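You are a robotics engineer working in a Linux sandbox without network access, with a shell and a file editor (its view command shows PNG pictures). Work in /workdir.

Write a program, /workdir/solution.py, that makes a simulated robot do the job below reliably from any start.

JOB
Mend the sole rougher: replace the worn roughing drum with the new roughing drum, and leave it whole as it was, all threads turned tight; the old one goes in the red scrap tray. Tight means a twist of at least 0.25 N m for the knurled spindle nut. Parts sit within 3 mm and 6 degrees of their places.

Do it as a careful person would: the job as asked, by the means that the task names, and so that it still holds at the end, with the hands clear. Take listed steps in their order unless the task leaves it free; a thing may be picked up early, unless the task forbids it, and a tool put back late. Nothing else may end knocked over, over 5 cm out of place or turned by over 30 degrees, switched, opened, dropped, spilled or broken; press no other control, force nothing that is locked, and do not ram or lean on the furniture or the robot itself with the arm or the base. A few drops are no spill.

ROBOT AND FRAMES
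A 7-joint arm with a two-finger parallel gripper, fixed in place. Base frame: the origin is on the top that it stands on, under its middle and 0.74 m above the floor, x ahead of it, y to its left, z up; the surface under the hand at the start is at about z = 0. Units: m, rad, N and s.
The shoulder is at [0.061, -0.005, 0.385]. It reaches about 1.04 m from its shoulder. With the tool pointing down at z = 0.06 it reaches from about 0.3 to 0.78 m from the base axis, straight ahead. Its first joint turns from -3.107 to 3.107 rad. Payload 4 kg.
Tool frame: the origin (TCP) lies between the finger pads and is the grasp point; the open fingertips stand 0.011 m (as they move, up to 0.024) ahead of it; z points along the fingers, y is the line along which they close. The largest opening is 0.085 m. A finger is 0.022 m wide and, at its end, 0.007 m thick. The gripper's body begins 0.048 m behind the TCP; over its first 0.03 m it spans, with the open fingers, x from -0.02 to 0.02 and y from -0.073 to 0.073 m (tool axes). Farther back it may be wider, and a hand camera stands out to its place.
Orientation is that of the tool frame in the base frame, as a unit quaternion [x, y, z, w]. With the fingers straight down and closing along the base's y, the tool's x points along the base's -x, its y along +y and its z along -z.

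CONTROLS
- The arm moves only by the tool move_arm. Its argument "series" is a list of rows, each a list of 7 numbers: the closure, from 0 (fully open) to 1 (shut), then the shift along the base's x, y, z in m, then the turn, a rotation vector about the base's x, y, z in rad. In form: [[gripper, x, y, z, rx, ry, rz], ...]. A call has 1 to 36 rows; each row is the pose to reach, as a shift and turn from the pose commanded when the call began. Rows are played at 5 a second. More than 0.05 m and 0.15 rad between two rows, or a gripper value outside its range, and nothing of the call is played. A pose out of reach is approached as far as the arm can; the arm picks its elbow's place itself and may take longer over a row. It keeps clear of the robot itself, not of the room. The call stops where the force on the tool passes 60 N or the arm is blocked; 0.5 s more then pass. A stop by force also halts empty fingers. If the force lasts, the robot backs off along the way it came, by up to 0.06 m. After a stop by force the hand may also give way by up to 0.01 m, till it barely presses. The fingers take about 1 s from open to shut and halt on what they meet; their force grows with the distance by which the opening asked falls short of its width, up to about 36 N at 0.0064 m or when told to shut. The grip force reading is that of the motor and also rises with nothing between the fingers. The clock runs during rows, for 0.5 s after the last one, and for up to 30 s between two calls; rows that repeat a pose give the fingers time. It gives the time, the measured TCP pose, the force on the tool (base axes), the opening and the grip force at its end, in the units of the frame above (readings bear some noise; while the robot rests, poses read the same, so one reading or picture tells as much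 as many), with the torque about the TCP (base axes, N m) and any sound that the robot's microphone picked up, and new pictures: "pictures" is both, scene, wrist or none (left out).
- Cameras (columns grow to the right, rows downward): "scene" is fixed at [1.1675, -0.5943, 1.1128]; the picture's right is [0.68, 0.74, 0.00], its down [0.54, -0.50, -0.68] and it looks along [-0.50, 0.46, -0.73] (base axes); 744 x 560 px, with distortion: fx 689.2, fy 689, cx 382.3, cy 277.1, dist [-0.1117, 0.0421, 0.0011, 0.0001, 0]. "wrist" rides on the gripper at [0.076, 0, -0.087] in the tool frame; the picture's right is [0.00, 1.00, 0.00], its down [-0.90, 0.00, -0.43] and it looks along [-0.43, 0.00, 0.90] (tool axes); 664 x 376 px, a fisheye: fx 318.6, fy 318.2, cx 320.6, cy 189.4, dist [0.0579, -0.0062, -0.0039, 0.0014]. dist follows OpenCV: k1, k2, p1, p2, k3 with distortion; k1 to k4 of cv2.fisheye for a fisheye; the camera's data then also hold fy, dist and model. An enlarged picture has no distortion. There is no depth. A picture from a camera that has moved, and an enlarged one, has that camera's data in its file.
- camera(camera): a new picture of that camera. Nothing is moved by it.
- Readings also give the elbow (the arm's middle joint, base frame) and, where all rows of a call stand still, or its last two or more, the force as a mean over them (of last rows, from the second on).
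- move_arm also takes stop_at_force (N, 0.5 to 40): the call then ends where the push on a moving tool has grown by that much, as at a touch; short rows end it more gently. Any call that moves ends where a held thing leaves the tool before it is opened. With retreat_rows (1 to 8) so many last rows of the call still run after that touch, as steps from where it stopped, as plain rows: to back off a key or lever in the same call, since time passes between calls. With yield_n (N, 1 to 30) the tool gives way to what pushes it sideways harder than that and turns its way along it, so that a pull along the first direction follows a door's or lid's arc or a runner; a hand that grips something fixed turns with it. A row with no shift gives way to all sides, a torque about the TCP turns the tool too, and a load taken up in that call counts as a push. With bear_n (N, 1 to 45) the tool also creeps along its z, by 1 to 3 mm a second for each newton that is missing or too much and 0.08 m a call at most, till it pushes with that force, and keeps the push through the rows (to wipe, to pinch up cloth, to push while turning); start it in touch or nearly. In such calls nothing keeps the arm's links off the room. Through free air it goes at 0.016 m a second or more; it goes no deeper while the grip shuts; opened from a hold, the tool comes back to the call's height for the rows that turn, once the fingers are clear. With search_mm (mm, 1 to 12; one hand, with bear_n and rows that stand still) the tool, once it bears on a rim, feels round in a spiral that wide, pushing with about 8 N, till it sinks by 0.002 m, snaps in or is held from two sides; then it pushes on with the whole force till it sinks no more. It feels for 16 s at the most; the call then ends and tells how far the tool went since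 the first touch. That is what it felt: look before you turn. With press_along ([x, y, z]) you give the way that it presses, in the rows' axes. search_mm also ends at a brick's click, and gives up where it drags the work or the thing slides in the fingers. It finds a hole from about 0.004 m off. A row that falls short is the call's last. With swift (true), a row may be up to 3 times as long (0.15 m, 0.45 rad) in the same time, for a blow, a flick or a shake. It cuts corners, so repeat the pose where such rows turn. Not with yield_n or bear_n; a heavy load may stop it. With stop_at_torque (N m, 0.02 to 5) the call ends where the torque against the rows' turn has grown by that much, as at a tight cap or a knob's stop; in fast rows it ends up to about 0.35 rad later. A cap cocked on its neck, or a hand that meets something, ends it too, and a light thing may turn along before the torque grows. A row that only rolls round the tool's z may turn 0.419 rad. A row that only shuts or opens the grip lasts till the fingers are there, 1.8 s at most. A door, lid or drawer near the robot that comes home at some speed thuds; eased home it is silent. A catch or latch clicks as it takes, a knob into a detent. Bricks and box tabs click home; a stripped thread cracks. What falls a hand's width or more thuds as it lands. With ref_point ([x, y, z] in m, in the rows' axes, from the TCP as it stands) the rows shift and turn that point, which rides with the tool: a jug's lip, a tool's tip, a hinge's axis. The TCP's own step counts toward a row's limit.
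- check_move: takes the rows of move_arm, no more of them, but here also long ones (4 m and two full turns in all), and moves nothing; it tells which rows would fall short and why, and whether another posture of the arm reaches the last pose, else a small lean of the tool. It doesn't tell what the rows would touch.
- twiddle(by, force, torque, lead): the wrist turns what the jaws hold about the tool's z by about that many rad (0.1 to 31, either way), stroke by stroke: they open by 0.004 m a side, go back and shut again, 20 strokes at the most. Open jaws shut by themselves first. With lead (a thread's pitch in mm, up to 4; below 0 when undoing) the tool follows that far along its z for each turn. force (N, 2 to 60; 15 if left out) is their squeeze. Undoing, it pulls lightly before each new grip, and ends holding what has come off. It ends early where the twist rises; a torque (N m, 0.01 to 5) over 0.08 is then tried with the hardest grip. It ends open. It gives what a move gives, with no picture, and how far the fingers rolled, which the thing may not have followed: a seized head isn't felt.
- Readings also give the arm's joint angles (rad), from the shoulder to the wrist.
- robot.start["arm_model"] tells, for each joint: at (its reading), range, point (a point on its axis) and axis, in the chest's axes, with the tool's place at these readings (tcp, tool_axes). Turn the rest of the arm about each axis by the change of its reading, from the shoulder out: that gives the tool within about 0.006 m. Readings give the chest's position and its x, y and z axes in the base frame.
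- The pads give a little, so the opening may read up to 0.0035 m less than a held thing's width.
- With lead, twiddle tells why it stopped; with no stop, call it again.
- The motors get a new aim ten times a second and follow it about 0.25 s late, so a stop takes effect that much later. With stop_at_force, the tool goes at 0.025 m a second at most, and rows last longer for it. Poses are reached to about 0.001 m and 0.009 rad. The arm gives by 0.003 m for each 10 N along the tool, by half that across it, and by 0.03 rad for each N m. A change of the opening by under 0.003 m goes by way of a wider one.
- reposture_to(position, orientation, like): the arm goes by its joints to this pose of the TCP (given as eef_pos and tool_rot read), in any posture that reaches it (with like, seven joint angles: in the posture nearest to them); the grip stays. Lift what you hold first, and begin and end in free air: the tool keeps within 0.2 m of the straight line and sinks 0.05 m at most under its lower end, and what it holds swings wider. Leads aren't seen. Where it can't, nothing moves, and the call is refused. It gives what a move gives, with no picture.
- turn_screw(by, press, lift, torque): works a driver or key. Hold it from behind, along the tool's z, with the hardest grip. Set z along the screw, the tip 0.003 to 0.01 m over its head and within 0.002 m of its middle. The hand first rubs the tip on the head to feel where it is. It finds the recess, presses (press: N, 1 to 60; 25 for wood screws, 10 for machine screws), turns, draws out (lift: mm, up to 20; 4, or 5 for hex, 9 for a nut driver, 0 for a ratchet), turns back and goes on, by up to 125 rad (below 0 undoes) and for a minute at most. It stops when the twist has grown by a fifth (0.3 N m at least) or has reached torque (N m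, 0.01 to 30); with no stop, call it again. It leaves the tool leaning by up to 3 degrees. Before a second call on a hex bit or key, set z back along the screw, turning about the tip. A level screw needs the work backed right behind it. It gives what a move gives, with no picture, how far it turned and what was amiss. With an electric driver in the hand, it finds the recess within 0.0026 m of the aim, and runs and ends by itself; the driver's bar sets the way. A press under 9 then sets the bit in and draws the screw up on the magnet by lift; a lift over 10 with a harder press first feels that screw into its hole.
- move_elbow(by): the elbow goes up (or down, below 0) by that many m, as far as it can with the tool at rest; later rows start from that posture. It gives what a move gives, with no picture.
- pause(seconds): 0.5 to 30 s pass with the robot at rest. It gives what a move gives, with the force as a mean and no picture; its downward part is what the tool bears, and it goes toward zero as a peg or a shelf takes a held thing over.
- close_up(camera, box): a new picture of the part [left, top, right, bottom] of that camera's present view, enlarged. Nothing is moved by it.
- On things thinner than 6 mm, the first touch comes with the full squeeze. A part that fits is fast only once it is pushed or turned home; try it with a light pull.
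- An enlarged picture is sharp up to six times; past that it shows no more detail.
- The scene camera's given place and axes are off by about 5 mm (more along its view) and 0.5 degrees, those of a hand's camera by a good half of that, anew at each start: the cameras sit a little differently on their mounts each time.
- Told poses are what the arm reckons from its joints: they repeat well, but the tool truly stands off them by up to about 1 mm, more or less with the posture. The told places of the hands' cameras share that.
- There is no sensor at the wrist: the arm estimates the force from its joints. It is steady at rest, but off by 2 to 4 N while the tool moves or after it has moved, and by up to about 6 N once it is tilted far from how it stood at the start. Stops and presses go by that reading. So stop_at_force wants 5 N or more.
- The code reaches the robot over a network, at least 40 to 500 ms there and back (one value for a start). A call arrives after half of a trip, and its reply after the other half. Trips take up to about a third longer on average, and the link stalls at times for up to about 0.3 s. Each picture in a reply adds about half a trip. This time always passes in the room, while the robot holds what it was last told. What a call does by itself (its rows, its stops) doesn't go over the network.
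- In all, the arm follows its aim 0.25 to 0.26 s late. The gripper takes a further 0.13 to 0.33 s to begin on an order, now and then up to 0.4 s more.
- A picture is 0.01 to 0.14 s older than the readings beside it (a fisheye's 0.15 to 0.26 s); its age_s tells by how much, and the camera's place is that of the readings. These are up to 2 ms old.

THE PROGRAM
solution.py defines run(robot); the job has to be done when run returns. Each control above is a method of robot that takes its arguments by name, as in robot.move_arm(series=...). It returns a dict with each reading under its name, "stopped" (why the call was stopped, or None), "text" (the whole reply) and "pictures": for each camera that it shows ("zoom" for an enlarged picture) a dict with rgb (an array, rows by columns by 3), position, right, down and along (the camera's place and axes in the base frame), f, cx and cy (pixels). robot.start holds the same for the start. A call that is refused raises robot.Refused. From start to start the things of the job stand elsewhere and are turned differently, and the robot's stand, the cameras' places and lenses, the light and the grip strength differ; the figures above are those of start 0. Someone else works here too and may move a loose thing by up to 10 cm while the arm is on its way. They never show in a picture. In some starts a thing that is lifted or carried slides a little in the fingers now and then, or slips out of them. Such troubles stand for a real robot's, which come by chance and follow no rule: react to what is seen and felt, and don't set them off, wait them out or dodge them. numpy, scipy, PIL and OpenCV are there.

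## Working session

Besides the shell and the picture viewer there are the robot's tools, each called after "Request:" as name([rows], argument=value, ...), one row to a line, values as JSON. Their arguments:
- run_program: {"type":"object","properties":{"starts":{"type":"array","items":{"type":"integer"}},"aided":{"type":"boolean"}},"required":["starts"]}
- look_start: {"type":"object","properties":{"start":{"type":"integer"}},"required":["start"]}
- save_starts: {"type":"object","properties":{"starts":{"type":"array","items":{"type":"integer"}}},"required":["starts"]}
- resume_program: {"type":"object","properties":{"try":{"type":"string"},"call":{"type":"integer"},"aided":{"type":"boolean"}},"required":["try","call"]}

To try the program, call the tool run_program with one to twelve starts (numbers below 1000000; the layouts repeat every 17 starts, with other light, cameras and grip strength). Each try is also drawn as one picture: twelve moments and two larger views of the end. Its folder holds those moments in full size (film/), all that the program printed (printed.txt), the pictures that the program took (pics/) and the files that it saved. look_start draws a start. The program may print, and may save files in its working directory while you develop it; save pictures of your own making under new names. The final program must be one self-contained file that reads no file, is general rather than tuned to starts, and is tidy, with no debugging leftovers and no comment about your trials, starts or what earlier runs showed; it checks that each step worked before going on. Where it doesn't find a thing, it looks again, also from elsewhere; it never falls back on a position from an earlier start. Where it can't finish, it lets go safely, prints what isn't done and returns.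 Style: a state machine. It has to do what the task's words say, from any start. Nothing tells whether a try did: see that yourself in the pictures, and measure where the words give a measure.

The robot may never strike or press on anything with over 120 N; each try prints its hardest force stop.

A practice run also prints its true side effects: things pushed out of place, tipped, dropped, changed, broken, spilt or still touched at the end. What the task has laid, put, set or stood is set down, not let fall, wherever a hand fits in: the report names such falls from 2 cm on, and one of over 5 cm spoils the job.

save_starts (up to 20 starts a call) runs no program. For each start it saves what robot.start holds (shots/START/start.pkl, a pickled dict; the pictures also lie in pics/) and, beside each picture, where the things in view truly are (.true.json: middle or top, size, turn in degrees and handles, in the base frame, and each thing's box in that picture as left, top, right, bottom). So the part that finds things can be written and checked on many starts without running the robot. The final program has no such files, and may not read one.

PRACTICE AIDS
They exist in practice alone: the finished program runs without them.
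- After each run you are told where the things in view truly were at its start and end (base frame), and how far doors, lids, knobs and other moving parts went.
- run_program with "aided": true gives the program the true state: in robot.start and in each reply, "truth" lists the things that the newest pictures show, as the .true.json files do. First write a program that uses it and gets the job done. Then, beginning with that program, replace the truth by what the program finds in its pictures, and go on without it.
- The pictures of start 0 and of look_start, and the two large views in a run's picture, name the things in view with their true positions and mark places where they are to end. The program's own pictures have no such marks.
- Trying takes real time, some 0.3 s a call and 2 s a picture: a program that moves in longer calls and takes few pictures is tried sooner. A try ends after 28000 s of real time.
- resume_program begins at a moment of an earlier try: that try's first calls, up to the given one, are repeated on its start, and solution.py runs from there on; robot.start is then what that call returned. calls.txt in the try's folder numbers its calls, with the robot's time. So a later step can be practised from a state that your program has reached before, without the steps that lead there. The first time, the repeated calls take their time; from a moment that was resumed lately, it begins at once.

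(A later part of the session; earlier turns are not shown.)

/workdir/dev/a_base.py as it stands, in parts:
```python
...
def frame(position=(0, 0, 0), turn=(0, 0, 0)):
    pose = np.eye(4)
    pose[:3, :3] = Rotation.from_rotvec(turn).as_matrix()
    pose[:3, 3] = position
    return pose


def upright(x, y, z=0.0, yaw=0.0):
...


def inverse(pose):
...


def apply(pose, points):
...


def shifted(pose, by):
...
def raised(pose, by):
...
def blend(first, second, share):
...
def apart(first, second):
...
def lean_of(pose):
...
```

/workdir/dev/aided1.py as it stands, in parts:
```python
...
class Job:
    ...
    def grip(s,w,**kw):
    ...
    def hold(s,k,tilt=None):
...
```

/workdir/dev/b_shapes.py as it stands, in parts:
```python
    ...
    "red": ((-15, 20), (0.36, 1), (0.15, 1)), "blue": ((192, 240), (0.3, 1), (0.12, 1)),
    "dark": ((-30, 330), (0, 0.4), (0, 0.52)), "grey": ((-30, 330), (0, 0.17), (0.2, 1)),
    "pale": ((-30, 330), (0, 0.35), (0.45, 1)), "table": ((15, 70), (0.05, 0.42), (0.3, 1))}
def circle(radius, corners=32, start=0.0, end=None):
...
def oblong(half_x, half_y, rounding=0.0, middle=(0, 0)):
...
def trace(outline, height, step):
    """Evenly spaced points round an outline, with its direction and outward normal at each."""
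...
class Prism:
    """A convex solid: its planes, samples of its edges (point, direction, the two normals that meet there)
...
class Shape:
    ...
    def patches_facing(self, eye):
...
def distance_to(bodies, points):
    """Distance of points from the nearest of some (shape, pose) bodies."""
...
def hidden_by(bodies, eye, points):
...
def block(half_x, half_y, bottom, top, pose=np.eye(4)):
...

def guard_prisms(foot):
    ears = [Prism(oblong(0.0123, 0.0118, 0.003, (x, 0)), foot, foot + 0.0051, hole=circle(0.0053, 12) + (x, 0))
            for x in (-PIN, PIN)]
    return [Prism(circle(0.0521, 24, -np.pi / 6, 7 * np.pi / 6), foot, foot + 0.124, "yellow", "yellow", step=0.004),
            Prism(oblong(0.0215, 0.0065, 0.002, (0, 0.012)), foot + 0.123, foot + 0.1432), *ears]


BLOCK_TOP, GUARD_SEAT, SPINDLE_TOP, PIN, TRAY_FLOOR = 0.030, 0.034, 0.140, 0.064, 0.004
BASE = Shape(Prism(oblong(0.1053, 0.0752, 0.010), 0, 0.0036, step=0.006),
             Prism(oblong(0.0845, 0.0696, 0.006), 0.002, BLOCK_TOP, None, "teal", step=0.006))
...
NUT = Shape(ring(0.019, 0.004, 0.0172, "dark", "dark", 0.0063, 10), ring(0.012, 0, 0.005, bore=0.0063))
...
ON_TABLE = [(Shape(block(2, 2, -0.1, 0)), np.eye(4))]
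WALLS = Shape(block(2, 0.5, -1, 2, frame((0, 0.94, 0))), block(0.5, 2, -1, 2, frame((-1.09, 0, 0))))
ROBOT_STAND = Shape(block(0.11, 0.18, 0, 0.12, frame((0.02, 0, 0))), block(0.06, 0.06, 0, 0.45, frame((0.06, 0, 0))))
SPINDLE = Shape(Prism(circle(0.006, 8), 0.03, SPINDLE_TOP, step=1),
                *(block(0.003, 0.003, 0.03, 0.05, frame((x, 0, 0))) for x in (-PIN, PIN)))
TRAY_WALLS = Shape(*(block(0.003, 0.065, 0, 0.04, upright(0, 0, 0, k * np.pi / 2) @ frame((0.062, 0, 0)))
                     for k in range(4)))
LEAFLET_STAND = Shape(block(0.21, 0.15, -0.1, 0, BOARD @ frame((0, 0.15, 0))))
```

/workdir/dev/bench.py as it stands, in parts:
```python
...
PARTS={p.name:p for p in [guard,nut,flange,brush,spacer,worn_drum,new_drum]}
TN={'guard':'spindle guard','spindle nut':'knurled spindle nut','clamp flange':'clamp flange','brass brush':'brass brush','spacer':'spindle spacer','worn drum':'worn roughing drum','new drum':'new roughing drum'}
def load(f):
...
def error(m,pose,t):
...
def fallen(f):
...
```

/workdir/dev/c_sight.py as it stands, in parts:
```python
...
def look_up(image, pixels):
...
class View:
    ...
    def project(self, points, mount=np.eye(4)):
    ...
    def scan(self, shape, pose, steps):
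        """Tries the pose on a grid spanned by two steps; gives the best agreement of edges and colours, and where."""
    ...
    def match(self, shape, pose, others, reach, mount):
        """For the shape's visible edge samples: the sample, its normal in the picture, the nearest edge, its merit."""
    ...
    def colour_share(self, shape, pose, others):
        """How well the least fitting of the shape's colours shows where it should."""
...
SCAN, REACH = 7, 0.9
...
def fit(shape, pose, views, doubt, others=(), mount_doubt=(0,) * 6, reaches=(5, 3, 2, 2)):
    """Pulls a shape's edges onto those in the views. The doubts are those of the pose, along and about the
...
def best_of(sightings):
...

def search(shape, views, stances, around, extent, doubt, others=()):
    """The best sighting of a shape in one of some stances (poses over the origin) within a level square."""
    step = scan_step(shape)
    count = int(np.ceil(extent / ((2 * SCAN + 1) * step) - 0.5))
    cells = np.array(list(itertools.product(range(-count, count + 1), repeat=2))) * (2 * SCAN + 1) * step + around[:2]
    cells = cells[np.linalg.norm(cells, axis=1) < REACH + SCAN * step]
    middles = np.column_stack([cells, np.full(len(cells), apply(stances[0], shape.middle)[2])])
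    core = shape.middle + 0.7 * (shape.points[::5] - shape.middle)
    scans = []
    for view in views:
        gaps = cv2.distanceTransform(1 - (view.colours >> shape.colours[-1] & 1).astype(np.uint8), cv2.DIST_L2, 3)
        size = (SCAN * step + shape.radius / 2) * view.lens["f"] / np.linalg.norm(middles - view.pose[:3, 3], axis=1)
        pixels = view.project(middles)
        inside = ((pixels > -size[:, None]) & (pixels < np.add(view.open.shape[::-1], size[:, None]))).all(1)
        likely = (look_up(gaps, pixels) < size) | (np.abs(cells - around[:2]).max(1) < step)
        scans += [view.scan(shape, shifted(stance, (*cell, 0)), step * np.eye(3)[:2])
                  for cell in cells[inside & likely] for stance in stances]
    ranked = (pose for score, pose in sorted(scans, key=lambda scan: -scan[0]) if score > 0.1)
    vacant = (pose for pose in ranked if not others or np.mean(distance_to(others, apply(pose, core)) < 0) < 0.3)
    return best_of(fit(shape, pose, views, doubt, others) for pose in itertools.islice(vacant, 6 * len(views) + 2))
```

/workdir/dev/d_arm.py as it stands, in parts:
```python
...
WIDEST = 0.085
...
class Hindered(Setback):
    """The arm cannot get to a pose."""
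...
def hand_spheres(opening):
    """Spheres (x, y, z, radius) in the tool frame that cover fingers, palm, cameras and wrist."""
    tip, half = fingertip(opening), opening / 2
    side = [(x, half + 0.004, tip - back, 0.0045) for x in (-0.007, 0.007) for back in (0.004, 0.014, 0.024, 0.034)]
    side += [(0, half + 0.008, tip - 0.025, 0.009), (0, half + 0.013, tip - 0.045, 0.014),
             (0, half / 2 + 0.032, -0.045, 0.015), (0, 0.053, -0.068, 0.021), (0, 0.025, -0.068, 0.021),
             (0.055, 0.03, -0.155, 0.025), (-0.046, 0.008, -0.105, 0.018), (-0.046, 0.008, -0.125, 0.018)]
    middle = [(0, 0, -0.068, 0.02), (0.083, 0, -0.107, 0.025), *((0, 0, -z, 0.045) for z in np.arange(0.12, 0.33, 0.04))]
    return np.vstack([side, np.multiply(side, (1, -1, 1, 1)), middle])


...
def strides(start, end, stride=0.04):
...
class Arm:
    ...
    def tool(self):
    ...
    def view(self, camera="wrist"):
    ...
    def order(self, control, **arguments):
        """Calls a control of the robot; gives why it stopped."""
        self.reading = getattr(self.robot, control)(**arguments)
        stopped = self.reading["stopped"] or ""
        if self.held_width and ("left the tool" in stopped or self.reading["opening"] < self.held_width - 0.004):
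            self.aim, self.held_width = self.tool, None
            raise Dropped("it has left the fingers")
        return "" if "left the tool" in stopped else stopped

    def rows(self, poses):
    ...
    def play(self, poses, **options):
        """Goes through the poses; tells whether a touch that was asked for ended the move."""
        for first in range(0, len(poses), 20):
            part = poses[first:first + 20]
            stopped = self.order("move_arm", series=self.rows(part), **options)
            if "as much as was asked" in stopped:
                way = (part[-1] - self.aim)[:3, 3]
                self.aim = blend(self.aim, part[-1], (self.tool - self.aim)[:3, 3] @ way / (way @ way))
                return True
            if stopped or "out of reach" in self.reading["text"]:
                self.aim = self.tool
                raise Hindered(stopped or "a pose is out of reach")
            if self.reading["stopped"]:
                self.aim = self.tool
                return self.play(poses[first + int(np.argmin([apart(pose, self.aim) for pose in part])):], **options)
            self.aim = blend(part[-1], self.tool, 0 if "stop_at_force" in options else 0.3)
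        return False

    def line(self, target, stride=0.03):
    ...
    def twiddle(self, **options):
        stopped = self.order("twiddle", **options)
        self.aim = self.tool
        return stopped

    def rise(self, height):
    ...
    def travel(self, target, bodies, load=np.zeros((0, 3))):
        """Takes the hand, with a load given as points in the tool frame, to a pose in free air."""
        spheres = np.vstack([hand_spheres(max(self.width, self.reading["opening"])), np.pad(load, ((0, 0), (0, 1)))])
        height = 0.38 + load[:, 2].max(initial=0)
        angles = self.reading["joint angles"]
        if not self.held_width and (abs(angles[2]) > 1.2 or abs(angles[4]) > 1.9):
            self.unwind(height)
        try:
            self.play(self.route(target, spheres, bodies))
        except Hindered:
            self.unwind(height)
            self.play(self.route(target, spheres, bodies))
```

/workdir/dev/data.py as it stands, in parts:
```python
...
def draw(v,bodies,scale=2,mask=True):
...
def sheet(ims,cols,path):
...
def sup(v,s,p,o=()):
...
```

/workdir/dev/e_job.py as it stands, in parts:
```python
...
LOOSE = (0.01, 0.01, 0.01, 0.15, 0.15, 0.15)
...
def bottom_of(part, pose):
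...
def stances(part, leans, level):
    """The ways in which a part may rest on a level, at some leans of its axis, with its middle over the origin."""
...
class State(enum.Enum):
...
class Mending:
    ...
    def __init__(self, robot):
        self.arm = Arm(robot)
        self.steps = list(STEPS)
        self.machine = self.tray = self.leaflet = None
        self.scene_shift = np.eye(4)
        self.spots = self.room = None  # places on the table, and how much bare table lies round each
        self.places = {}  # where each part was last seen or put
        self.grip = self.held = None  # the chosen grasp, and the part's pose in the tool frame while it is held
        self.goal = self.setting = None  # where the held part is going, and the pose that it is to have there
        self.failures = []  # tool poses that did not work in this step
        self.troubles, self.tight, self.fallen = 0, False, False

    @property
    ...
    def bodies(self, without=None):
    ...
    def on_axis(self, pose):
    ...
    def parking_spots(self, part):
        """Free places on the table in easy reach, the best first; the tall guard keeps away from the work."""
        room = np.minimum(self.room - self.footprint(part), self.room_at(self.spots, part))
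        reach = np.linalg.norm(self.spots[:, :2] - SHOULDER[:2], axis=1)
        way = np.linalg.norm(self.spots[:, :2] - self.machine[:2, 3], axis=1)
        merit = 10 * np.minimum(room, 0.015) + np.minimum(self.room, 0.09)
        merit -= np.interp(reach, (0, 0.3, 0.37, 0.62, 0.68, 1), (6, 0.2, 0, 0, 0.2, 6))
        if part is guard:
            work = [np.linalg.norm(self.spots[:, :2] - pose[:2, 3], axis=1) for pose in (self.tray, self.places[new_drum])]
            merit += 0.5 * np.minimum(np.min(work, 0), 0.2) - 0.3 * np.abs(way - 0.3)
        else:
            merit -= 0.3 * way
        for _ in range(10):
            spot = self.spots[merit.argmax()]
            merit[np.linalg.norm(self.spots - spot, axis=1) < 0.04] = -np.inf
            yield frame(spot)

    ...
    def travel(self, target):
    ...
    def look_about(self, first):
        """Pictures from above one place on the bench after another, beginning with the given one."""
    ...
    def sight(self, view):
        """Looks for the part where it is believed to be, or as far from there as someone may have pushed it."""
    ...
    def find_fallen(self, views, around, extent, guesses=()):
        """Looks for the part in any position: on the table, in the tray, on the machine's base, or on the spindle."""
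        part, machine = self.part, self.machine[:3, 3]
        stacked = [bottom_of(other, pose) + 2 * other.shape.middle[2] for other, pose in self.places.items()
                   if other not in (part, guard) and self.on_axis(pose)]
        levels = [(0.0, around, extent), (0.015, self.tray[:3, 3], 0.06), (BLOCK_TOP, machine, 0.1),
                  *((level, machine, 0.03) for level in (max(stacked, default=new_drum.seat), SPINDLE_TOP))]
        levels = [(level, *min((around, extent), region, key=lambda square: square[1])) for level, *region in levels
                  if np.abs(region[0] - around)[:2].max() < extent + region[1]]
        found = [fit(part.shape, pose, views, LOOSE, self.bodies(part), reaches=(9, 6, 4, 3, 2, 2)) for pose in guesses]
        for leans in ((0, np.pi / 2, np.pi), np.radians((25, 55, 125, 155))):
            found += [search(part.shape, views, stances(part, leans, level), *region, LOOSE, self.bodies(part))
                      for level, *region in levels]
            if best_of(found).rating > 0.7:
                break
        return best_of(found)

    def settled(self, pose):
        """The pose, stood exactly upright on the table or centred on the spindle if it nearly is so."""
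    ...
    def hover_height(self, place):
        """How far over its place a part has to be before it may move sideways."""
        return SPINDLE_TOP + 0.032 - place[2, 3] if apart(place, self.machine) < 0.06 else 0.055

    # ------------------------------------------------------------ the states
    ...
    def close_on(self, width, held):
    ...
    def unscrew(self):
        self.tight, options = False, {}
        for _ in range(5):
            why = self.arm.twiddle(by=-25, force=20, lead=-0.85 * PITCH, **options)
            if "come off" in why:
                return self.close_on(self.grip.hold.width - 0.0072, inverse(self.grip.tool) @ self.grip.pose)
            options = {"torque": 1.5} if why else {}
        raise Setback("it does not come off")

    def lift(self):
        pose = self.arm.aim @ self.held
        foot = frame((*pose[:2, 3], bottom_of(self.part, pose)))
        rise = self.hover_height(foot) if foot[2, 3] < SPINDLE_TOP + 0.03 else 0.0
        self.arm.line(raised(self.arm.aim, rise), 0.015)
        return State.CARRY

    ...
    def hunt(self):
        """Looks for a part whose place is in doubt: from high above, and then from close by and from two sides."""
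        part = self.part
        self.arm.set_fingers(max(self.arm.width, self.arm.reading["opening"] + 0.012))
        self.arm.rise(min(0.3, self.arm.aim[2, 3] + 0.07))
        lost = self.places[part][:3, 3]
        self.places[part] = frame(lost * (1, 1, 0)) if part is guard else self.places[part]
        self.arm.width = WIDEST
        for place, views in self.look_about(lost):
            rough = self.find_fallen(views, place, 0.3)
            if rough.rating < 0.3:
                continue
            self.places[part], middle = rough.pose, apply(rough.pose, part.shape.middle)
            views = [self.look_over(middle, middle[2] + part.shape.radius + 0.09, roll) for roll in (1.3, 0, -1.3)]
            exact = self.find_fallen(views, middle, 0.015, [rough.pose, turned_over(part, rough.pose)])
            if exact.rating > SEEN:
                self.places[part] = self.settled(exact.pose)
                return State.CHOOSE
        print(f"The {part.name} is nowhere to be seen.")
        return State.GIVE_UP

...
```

```bash
cd /workdir && cp -r dev dev_bak2 && python3 - <<'E'
def sub(p,a,b):
    s=open(p).read(); assert s.count(a)==1,(p,a,s.count(a)); open(p,'w').write(s.replace(a,b))
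B,C,D,E='dev/b_shapes.py','dev/c_sight.py','dev/d_arm.py','dev/e_job.py'
sub(B,"""ROBOT_STAND = Shape(block(0.11, 0.18, 0, 0.12, frame((0.02, 0, 0))), block(0.06, 0.06, 0, 0.45, frame((0.06, 0, 0))))
""","""ROBOT_STAND = Shape(post(0.104, 0, 0.08), block(0.108, 0.17, 0.075, 0.106, frame((0.016, 0.042, 0))),
                    post(0.05, 0.1, 0.45, (0.06, 0)), post(0.035, 0.1, 0.8, (-0.04, 0.16)))
""")
sub(B,"""SPINDLE = Shape(Prism(circle(0.006, 8), 0.03, SPINDLE_TOP, step=1),
                *(block(0.003, 0.003, 0.03, 0.05, frame((x, 0, 0))) for x in (-PIN, PIN)))
""","""SPINDLE = Shape(post(0.006, BLOCK_TOP, SPINDLE_TOP), *(post(0.0035, BLOCK_TOP, 0.05, (x, 0)) for x in (-PIN, PIN)))
""")
sub(B,"""def guard_prisms(foot):""","""def post(radius, bottom, top, middle=(0, 0)):
    return Prism(circle(radius, 12) + middle, bottom, top, step=1)


def guard_prisms(foot):""")
sub(C,"""        likely = (look_up(gaps, pixels) < size) | (np.abs(cells - around[:2]).max(1) < step)
        scans += [view.scan(shape, shifted(stance, (*cell, 0)), step * np.eye(3)[:2])
                  for cell in cells[inside & likely] for stance in stances]
    ranked = (pose for score, pose in sorted(scans, key=lambda scan: -scan[0]) if score > 0.1)
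    vacant = (pose for pose in ranked if not others or np.mean(distance_to(others, apply(pose, core)) < 0) < 0.3)
    return best_of(fit(shape, pose, views, doubt, others) for pose in itertools.islice(vacant, 6 * len(views) + 2))
""","""        corners = middles[:, None] + np.pad(oblong(SCAN * step, SCAN * step), ((0, 0), (0, 1)))
        hidden = hidden_by(others, view.pose[:3, 3], corners.reshape(-1, 3)).reshape(-1, 4).all(1)
        likely = (look_up(gaps, pixels) < size) & ~hidden | (np.abs(cells - around[:2]).max(1) < step)
        for cell in cells[inside & likely]:
            tries = [view.scan(shape, shifted(stance, (*cell, 0)), step * np.eye(3)[:2]) for stance in stances]
            scans += sorted(tries, key=lambda scan: -scan[0])[:3 if count else None]
    ranked = (pose for score, pose in sorted(scans, key=lambda scan: -scan[0]) if score > 0.1)
    vacant = (pose for pose in ranked if not others or np.mean(distance_to(others, apply(pose, core)) < 0) < 0.3)
    return [fit(shape, pose, views, doubt, others) for pose in itertools.islice(vacant, 7 * len(views) + 1)]


def search(*arguments):
    return best_of(candidates(*arguments))
""")
sub(C,"""def search(shape, views, stances, around, extent, doubt, others=()):
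    \"\"\"The best sighting of a shape""","""def candidates(shape, views, stances, around, extent, doubt, others=()):
    \"\"\"The likeliest sightings of a shape""")
sub(D,"""    middle = [(0, 0, -0.068, 0.02), (0.083, 0, -0.107, 0.025), *((0, 0, -z, 0.045) for z in np.arange(0.12, 0.33, 0.04))]
    return np.vstack([side, np.multiply(side, (1, -1, 1, 1)), middle])""","""    wrist = [(0, 0, -back, 0.045) for back in np.arange(0.12, 0.33, 0.04)]
    return np.vstack([side, np.multiply(side, (1, -1, 1, 1)), (0, 0, -0.068, 0.02), (0.083, 0, -0.107, 0.025), wrist])""")
sub(D,"""        return "" if "left the tool" in stopped else stopped
""","""        return stopped
""")
sub(D,"""        for first in range(0, len(poses), 20):
            part = poses[first:first + 20]
            stopped = self.order("move_arm", series=self.rows(part), **options)
            if "as much as was asked" in stopped:
                way = (part[-1] - self.aim)[:3, 3]
                self.aim = blend(self.aim, part[-1], (self.tool - self.aim)[:3, 3] @ way / (way @ way))
                return True
            if stopped or "out of reach" in self.reading["text"]:
                self.aim = self.tool
                raise Hindered(stopped or "a pose is out of reach")
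            if self.reading["stopped"]:
                self.aim = self.tool
                return self.play(poses[first + int(np.argmin([apart(pose, self.aim) for pose in part])):], **options)
            self.aim = blend(part[-1], self.tool, 0 if "stop_at_force" in options else 0.3)
        return False
""","""        while poses:
            batch, poses = poses[:20], poses[20:]
            stopped = self.order("move_arm", series=self.rows(batch), **options)
            if "as much as was asked" in stopped:
                way = (batch[-1] - self.aim)[:3, 3]
                self.aim = blend(self.aim, batch[-1], (self.tool - self.aim)[:3, 3] @ way / (way @ way))
                return True
            if "left the tool" in stopped:  # it was being let go, so the rest of the way still holds
                self.aim = self.tool
                poses = batch[np.argmin([strides(self.aim, pose) for pose in batch]):] + poses
            elif stopped or "out of reach" in self.reading["text"]:
                self.aim = self.tool
                raise Hindered(stopped or "a pose is out of reach")
            else:
                self.aim = blend(batch[-1], self.tool, 0 if "stop_at_force" in options else 0.3)
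        return False
""")
sub(D,"""        self.aim = self.tool
        return stopped

    def rise""","""        self.aim = self.tool
        return "" if "left the tool" in stopped else stopped

    def rise""")
sub(D,"""        spheres = np.vstack([hand_spheres(max(self.width, self.reading["opening"])), np.pad(load, ((0, 0), (0, 1)))])
""","""        spheres = np.vstack([hand_spheres(max(self.width, self.reading["opening"])),
                             np.column_stack([load, np.full(len(load), -0.006)])])
""")
sub(E,"""            if "come off" in why:
                return self.close_on(self.grip.hold.width - 0.0072, inverse(self.grip.tool) @ self.grip.pose)
""","""            if "come off" in why:
                state = self.close_on(self.grip.hold.width - 0.0072, inverse(self.grip.tool) @ self.grip.pose)
                unwound = raised(self.grip.tool, self.arm.aim[2, 3] + 0.004 - self.grip.tool[2, 3])
                self.arm.travel(unwound, ON_TABLE)
                return state
""")
sub(E,"""        return SPINDLE_TOP + 0.032 - place[2, 3] if apart(place, self.machine) < 0.06 else 0.055
""","""        clear = SPINDLE_TOP + (0.03 if self.part is guard else 0.02)
        return max(0.0, clear - place[2, 3]) if apart(place, self.machine) < 0.06 else 0.055
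""")
sub(E,"""        foot = frame((*pose[:2, 3], bottom_of(self.part, pose)))
        rise = self.hover_height(foot) if foot[2, 3] < SPINDLE_TOP + 0.03 else 0.0
        self.arm.line(raised(self.arm.aim, rise), 0.015)
""","""        foot = frame((*pose[:2, 3], bottom_of(self.part, pose)))
        self.arm.line(raised(self.arm.aim, self.hover_height(foot)), 0.015)
""")
sub(E,"""            merit -= 0.3 * way
""","""            merit += 0.4 * np.minimum(apply(inverse(self.machine), self.spots)[:, 1], 0) - 0.3 * way
""")
sub(E,"""        \"\"\"Free places on the table in easy reach, the best first; the tall guard keeps away from the work.\"\"\"""",
"""        \"\"\"Free places in easy reach, the best first: the tall guard keeps off the work, the rest off the edge.\"\"\"""")
sub(E,"""        for leans in ((0, np.pi / 2, np.pi), np.radians((25, 55, 125, 155))):
            found += [search(part.shape, views, stances(part, leans, level), *region, LOOSE, self.bodies(part))
                      for level, *region in levels]
            if best_of(found).rating > 0.7:
                break
        return best_of(found)
""","""        for leans in ((0, np.pi / 2, np.pi), np.radians((25, 55, 115, 150))):
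            for level, *region in levels:
                found += candidates(part.shape, views, stances(part, leans, level), *region, LOOSE, self.bodies(part))
            best = best_of(sighting._replace(rating=sighting.rating * self.credit(sighting.pose)) for sighting in found)
            if best.rating > 0.7:
                break
        return best

    def credit(self, pose):
        \"\"\"How believable a pose is for the part: it has to rest on something, and not where it proved not to be.\"\"\"
        shape = self.part.shape
        if any(np.linalg.norm(apply(pose, shape.middle) - place) < 0.015 for place in self.false_leads):
            return 0.0
        supports = ON_TABLE + [body for body in self.bodies(self.part) if body[0] not in (LEAFLET_STAND, SPINDLE)]
        gap = 0.0 if self.on_axis(pose) else distance_to(supports, apply(pose, shape.points)).min()
        return np.interp(abs(gap), (0.005, 0.015), (1, 0.5))
""")
sub(E,"""        self.failures = []  # tool poses that did not work in this step
""","""        self.failures = []  # tool poses that did not work in this step
        self.false_leads = []  # places where a lost part seemed to lie, but did not
""")
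sub(E,"""        self.arm.width = WIDEST
        for place, views in self.look_about(lost):
            rough = self.find_fallen(views, place, 0.3)
            if rough.rating < 0.3:
                continue
""","""        self.arm.width, self.false_leads = WIDEST, []
        for place, views in self.look_about(lost):
            rough = self.find_fallen(views, place, 0.3)
            if rough.rating < 0.3:
                continue
""")
sub(E,"""                self.places[part] = self.settled(exact.pose)
                return State.CHOOSE
""","""                self.places[part] = self.settled(exact.pose)
                return State.CHOOSE
            self.false_leads.append(middle)
""")
E
cat > /tmp/t2.py <<'E'
exec(open('/workdir/dev/bench.py').read())
import sys
for f in sys.argv[1:]:
    m,vs,t,d=fallen(f); t0=time.time()
    s=m.find_fallen(vs,*d['args']); e,l=error(m,s.pose,t); print(f[-32:],m.part.name,'%.2f'%s.rating,e,'dlean %.0f'%l,'truth',t and (t['centre'],t['tilt']),'%.0fs'%(time.time()-t0),flush=True)
E
python3 /tmp/t2.py runs/027_start205/fallen_*; ls runs/024*/fallen_*.pkl | wc -l; ls runs/02[123]*/fallen_*.pkl | wc -l
```

```text
runs/027_start205/fallen_041.pkl spindle nut 0.56 [-0.27  0.93 -0.49] dlean 31 truth ([0.122, 0.064, 0.009], 0) 84s
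runs/027_start205/fallen_047.pkl spindle nut 0.37 [185.99   5.     6.24] dlean 79 truth ([0.122, 0.064, 0.009], 0) 8s
runs/027_start205/fallen_052.pkl spindle nut 0.57 [155.84 -27.83  12.39] dlean 77 truth ([0.122, 0.064, 0.009], 0) 63s
0
0ls: cannot access 'runs/024*/fallen_*.pkl': No such file or directory
ls: cannot access 'runs/02[123]*/fallen_*.pkl': No such file or directory
```

```bash
cd /workdir && python3 - <<'E'
def sub(p,a,b):
    s=open(p).read(); assert s.count(a)==1,(p,a,s.count(a)); open(p,'w').write(s.replace(a,b))
sub('dev/e_job.py',"""        clear = SPINDLE_TOP + (0.03 if self.part is guard else 0.02)
        return max(0.0, clear - place[2, 3]) if apart(place, self.machine) < 0.06 else 0.055
""","""        clear = max(0.0, SPINDLE_TOP + (0.03 if self.part is guard else 0.02) - place[2, 3])
        return clear if apart(place, self.machine) < 0.06 else min(clear, 0.055)
""")
E
ls runs/*/sight_*.pkl | wc -l; ls -d runs/*; df -h . | tail -1; cat > /tmp/t4.py <<'E'
exec(open('/workdir/dev/bench.py').read())
R=collections.defaultdict(list)
for f in sorted(glob.glob('/workdir/runs/02[123]*/sight_*.pkl'))[::2]:
    d=pickle.load(open(f,'rb'))
    m,v,t,d=load(f); 
    hsv=cv2.cvtColor(cv2.GaussianBlur(v.lens['rgb'].astype(np.float32),(0,0),1)/255,cv2.COLOR_RGB2HSV)
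    bodies=[(p.shape,q) for p,q in m.places.items()]+[(BASE,m.machine)]
    for (s,q),name in zip(bodies,[p.name for p in m.places]+['base']):
        if name not in ('spindle nut','worn drum','new drum','base'): continue
        if name=='base':
            P,_,N=trace(oblong(.0845,.0696),.015,.02); P2=apply(q,P); ok=((v.pose[:3,3]-P2)*(N@q[:3,:3].T)).sum(1)>.03; P=P2[ok]
        else:
            P,c=s.patches_facing(apply(inverse(q),v.pose[:3,3])); P=apply(q,P[c==4])
        if not len(P): continue
        px=v.project(P); ok=(look_up(v.open,px)>0)&~hidden_by(bodies,v.pose[:3,3],P)&(np.linalg.norm(P-v.pose[:3,3],axis=1)<.3)
        if ok.sum()>3: R[name].append(np.median(look_up(hsv,px[ok]),0))
for k,v in R.items():
    v=np.array(v); print(k,len(v)); print(np.percentile(v,[1,5,25,50,75,95,99],axis=0).T)
E
python3 /tmp/t4.py
```

```text
654
runs/002_start7
runs/003_start7
runs/004_start7
runs/005_start7
runs/006_start7
runs/007_start7
runs/008_start0
runs/008_start3
runs/008_start8
runs/009_start0
runs/009_start3
runs/009_start8
runs/010_start1
runs/010_start11
runs/010_start12
runs/010_start15
runs/010_start2
runs/010_start4
runs/010_start5
runs/010_start9
runs/011_start4
runs/012_start9
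runs/013_start0
runs/014_start0
runs/014_start1
runs/014_start12
runs/014_start14
runs/014_start3
runs/014_start5
runs/014_start8
runs/014_start9
runs/015_start0
runs/016_start1
runs/017_start1
runs/017_start6
runs/018_start6
runs/019_start6
runs/020_start6
runs/021_start2
runs/021_start3
runs/021_start4
runs/021_start5
runs/021_start7
runs/021_start9
runs/022_start0
runs/022_start10
runs/022_start11
runs/022_start12
runs/022_start13
runs/022_start14
runs/022_start15
runs/022_start16
runs/022_start8
runs/023_start102
runs/023_start103
runs/023_start104
runs/023_start112
runs/023_start114
runs/023_start12
runs/024_start0
runs/024_start1
runs/024_start3
runs/024_start4
runs/024_start5
runs/024_start7
runs/025_start0
runs/025_start1
runs/025_start2
runs/025_start3
runs/025_start4
runs/025_start5
runs/025_start6
runs/025_start8
runs/026_start204
runs/026_start205
runs/026_start206
runs/026_start207
runs/026_start208
runs/026_start209
runs/027_start205
/dev/vda        252G  4.6G   77G   6% /
new drum 94
[[ 13.76  19.67  26.47  35.36 262.57 321.86 324.16]
 [  0.01   0.02   0.05   0.06   0.09   0.15   0.58]
 [  0.11   0.16   0.23   0.26   0.3    0.35   0.36]]
spindle nut 118
[[ 24.06  26.75  38.53  54.02 150.16 284.09 300.29]
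 [  0.01   0.02   0.03   0.04   0.08   0.16   0.17]
 [  0.15   0.17   0.2    0.25   0.33   0.45   0.53]]
base 89
[[ 41.15  44.65  48.02 162.99 181.67 191.73 192.43]
 [  0.15   0.17   0.29   0.35   0.67   0.8    0.83]
 [  0.19   0.21   0.29   0.32   0.36   0.44   0.48]]
worn drum 46
[[ 15.89  18.02  22.59  27.64 203.68 305.65 315.46]
 [  0.01   0.02   0.03   0.06   0.08   0.14   0.14]
 [  0.04   0.17   0.25   0.29   0.32   0.36   0.37]]
```

```bash
cd /workdir && cat > dev/sb.py <<'E'
exec(open('/workdir/dev/bench.py').read())
import sys
R=collections.defaultdict(list)
for f in sorted(sum((glob.glob(f'/workdir/runs/{a}/sight_*.pkl') for a in sys.argv[1:]),[]))[::2]:
    m,v,t,d=load(f); s=m.sight(v); e,l=error(m,s.pose,t); R[m.part.name,d['tag'].split()[0]].append((s.rating,np.linalg.norm(e),f[14:]))
for k,v in sorted(R.items()):
    v.sort(); print(k,len(v),'median %.2f'%v[len(v)//2][0],'lowest',[('%.2f'%a,'%.1f'%b,c) for a,b,c in v[:2]],'worst err %.1f'%max(b for a,b,c in v))
E
(python3 dev/sb.py '02[123]*' > /tmp/sb_old.txt &) ; sleep 5; sed -i 's/"dark": ((-30, 330), (0, 0.4), (0, 0.52))/"dark": ((-30, 330), (0, 0.26), (0, 0.56))/' dev/b_shapes.py; time python3 dev/sb.py '02[123]*' > /tmp/sb_new.txt; sleep 5; cat /tmp/sb_old.txt; echo; cat /tmp/sb_new.txt;  python3 /tmp/t2.py runs/027_start205/fallen_*
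```

```text
('brass brush', 'approach') 30 median 0.71 lowest [('0.58', '1.3', '022_start12/sight_174.pkl'), ('0.58', '1.3', '022_start12/sight_116.pkl')] worst err 2.1
('brass brush', 'release') 25 median 0.73 lowest [('0.66', '0.9', '022_start12/sight_330.pkl'), ('0.67', '0.9', '022_start12/sight_214.pkl')] worst err 2.0
('clamp flange', 'approach') 20 median 0.76 lowest [('0.59', '0.2', '021_start7/sight_147.pkl'), ('0.69', '0.6', '021_start2/sight_188.pkl')] worst err 1.6
('clamp flange', 'release') 21 median 0.77 lowest [('0.63', '0.5', '021_start2/sight_054.pkl'), ('0.64', '2.2', '023_start103/sight_159.pkl')] worst err 2.2
('guard', 'approach') 21 median 0.83 lowest [('0.54', '1.5', '021_start4/sight_187.pkl'), ('0.77', '1.5', '021_start4/sight_193.pkl')] worst err 2.4
('guard', 'release') 22 median 0.85 lowest [('0.79', '1.9', '022_start16/sight_024.pkl'), ('0.80', '1.7', '021_start4/sight_026.pkl')] worst err 2.2
('new drum', 'approach') 23 median 0.77 lowest [('0.57', '0.6', '021_start9/sight_174.pkl'), ('0.58', '1.4', '021_start7/sight_098.pkl')] worst err 2.4
('new drum', 'release') 11 median 0.75 lowest [('0.72', '1.7', '023_start102/sight_132.pkl'), ('0.73', '1.2', '022_start16/sight_117.pkl')] worst err 1.7
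('spacer', 'approach') 21 median 0.83 lowest [('0.00', '0.0', '021_start2/sight_134.pkl'), ('0.73', '2.0', '023_start103/sight_114.pkl')] worst err 2.0
('spacer', 'release') 20 median 0.83 lowest [('0.62', '1.3', '021_start7/sight_126.pkl'), ('0.67', '0.9', '023_start104/sight_128.pkl')] worst err 1.4
('spindle nut', 'approach') 20 median 0.79 lowest [('0.66', '2.0', '021_start7/sight_165.pkl'), ('0.72', '1.6', '023_start104/sight_165.pkl')] worst err 2.4
('spindle nut', 'release') 20 median 0.81 lowest [('0.13', '0.8', '021_start9/sight_044.pkl'), ('0.70', '1.8', '023_start104/sight_042.pkl')] worst err 2.3
('worn drum', 'release') 9 median 0.71 lowest [('0.68', '0.6', '021_start9/sight_163.pkl'), ('0.69', '1.0', '021_start7/sight_093.pkl')] worst err 1.9

('brass brush', 'approach') 30 median 0.71 lowest [('0.58', '1.3', '022_start12/sight_174.pkl'), ('0.58', '1.3', '022_start12/sight_116.pkl')] worst err 2.1
('brass brush', 'release') 25 median 0.73 lowest [('0.66', '0.9', '022_start12/sight_330.pkl'), ('0.67', '0.9', '022_start12/sight_214.pkl')] worst err 2.0
('clamp flange', 'approach') 20 median 0.76 lowest [('0.59', '0.2', '021_start7/sight_147.pkl'), ('0.69', '0.6', '021_start2/sight_188.pkl')] worst err 1.6
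('clamp flange', 'release') 21 median 0.77 lowest [('0.63', '0.5', '021_start2/sight_054.pkl'), ('0.64', '2.2', '023_start103/sight_159.pkl')] worst err 2.2
('guard', 'approach') 21 median 0.83 lowest [('0.54', '1.5', '021_start4/sight_187.pkl'), ('0.77', '1.5', '021_start4/sight_193.pkl')] worst err 2.4
('guard', 'release') 22 median 0.85 lowest [('0.79', '1.9', '022_start16/sight_024.pkl'), ('0.80', '1.7', '021_start4/sight_026.pkl')] worst err 2.2
('new drum', 'approach') 23 median 0.77 lowest [('0.57', '0.6', '021_start9/sight_174.pkl'), ('0.58', '1.4', '021_start7/sight_098.pkl')] worst err 2.4
('new drum', 'release') 11 median 0.75 lowest [('0.72', '1.7', '023_start102/sight_132.pkl'), ('0.73', '1.2', '022_start16/sight_117.pkl')] worst err 1.7
('spacer', 'approach') 21 median 0.83 lowest [('0.00', '0.0', '021_start2/sight_134.pkl'), ('0.73', '2.0', '023_start103/sight_114.pkl')] worst err 2.0
('spacer', 'release') 20 median 0.83 lowest [('0.62', '1.3', '021_start7/sight_126.pkl'), ('0.67', '0.9', '023_start104/sight_128.pkl')] worst err 1.4
('spindle nut', 'approach') 20 median 0.79 lowest [('0.66', '2.0', '021_start7/sight_165.pkl'), ('0.72', '1.6', '023_start104/sight_165.pkl')] worst err 2.4
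('spindle nut', 'release') 20 median 0.81 lowest [('0.67', '0.8', '021_start9/sight_044.pkl'), ('0.70', '1.8', '023_start104/sight_042.pkl')] worst err 2.3
('worn drum', 'release') 9 median 0.71 lowest [('0.68', '0.6', '021_start9/sight_163.pkl'), ('0.69', '1.0', '021_start7/sight_093.pkl')] worst err 1.9
runs/027_start205/fallen_041.pkl spindle nut 0.56 [-0.27  0.93 -0.49] dlean 31 truth ([0.122, 0.064, 0.009], 0) 90s
runs/027_start205/fallen_047.pkl spindle nut 0.34 [188.51  13.31  37.05] dlean 114 truth ([0.122, 0.064, 0.009], 0) 8s
runs/027_start205/fallen_052.pkl spindle nut 0.57 [155.84 -27.83  12.39] dlean 77 truth ([0.122, 0.064, 0.009], 0) 64s
real	0m20.473s
user	0m20.140s
sys	0m0.347s
```

```bash
cd /workdir && sed -i 's/"dark": ((-30, 330), (0, 0.26), (0, 0.56))/"dark": ((-30, 330), (0, 0.26), (0, 0.6))/' dev/b_shapes.py; cat > /tmp/t3.py <<'E'
exec(open('/workdir/dev/bench.py').read())
m,vs,t,d=fallen(f'/workdir/runs/027_start205/fallen_052.pkl')
s=m.find_fallen(vs,np.array([.278,.036,0]),.015)
tr=m.find_fallen(vs,np.array([.122,.064,0]),.015)
up=fit(NUT,upright(.122,.064,0,.19),vs,LOOSE,m.bodies(nut))
ims=[]
for q in (s,tr,up):
    print(q.rating,np.degrees(lean_of(q.pose)),[v.colour_share(NUT,q.pose,m.bodies(nut)) for v in vs],[len(v.match(NUT,q.pose,m.bodies(nut),2,np.eye(4))[3]) for v in vs],[sup(v,NUT,q.pose,m.bodies(nut)).mean() for v in vs])
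    for v in vs:
        c=v.project(apply(q.pose,NUT.middle)); x,y=(6*c).astype(int)
        for b in ([],[(NUT,q.pose)]):
            im=cv2.copyMakeBorder(draw(v,b,6,False),150,150,150,150,0); ims.append(im[y:y+300,x:x+300])
sheet(ims,6,'/tmp/m.png')
E
python3 /tmp/t3.py
```

```text
0.5388311428629093 91.64663756143915 [np.float64(1.0), np.float64(1.0), 0.5] [84, 94, 0] [np.float64(0.5742387361628267), np.float64(0.49577558199761196), np.float64(nan)]
0.5334369687700657 19.69838622175954 [np.float64(1.0), np.float64(1.0), np.float64(1.0)] [118, 118, 118] [np.float64(0.6633508948452403), np.float64(0.6186054331781943), np.float64(0.3448927137074573)]
0.5066247409680633 13.244319335407294 [np.float64(1.0), np.float64(1.0), np.float64(1.0)] [113, 118, 118] [np.float64(0.6471015916920295), np.float64(0.6369023160273769), np.float64(0.2564287703913502)]/tmp/t3.py:8: RuntimeWarning: Mean of empty slice.
  print(q.rating,np.degrees(lean_of(q.pose)),[v.colour_share(NUT,q.pose,m.bodies(nut)) for v in vs],[len(v.match(NUT,q.pose,m.bodies(nut),2,np.eye(4))[3]) for v in vs],[sup(v,NUT,q.pose,m.bodies(nut)).mean() for v in vs])
numpy/_core/_methods.py:144: RuntimeWarning: invalid value encountered in scalar divide
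  ret = ret.dtype.type(ret / rcount)
```

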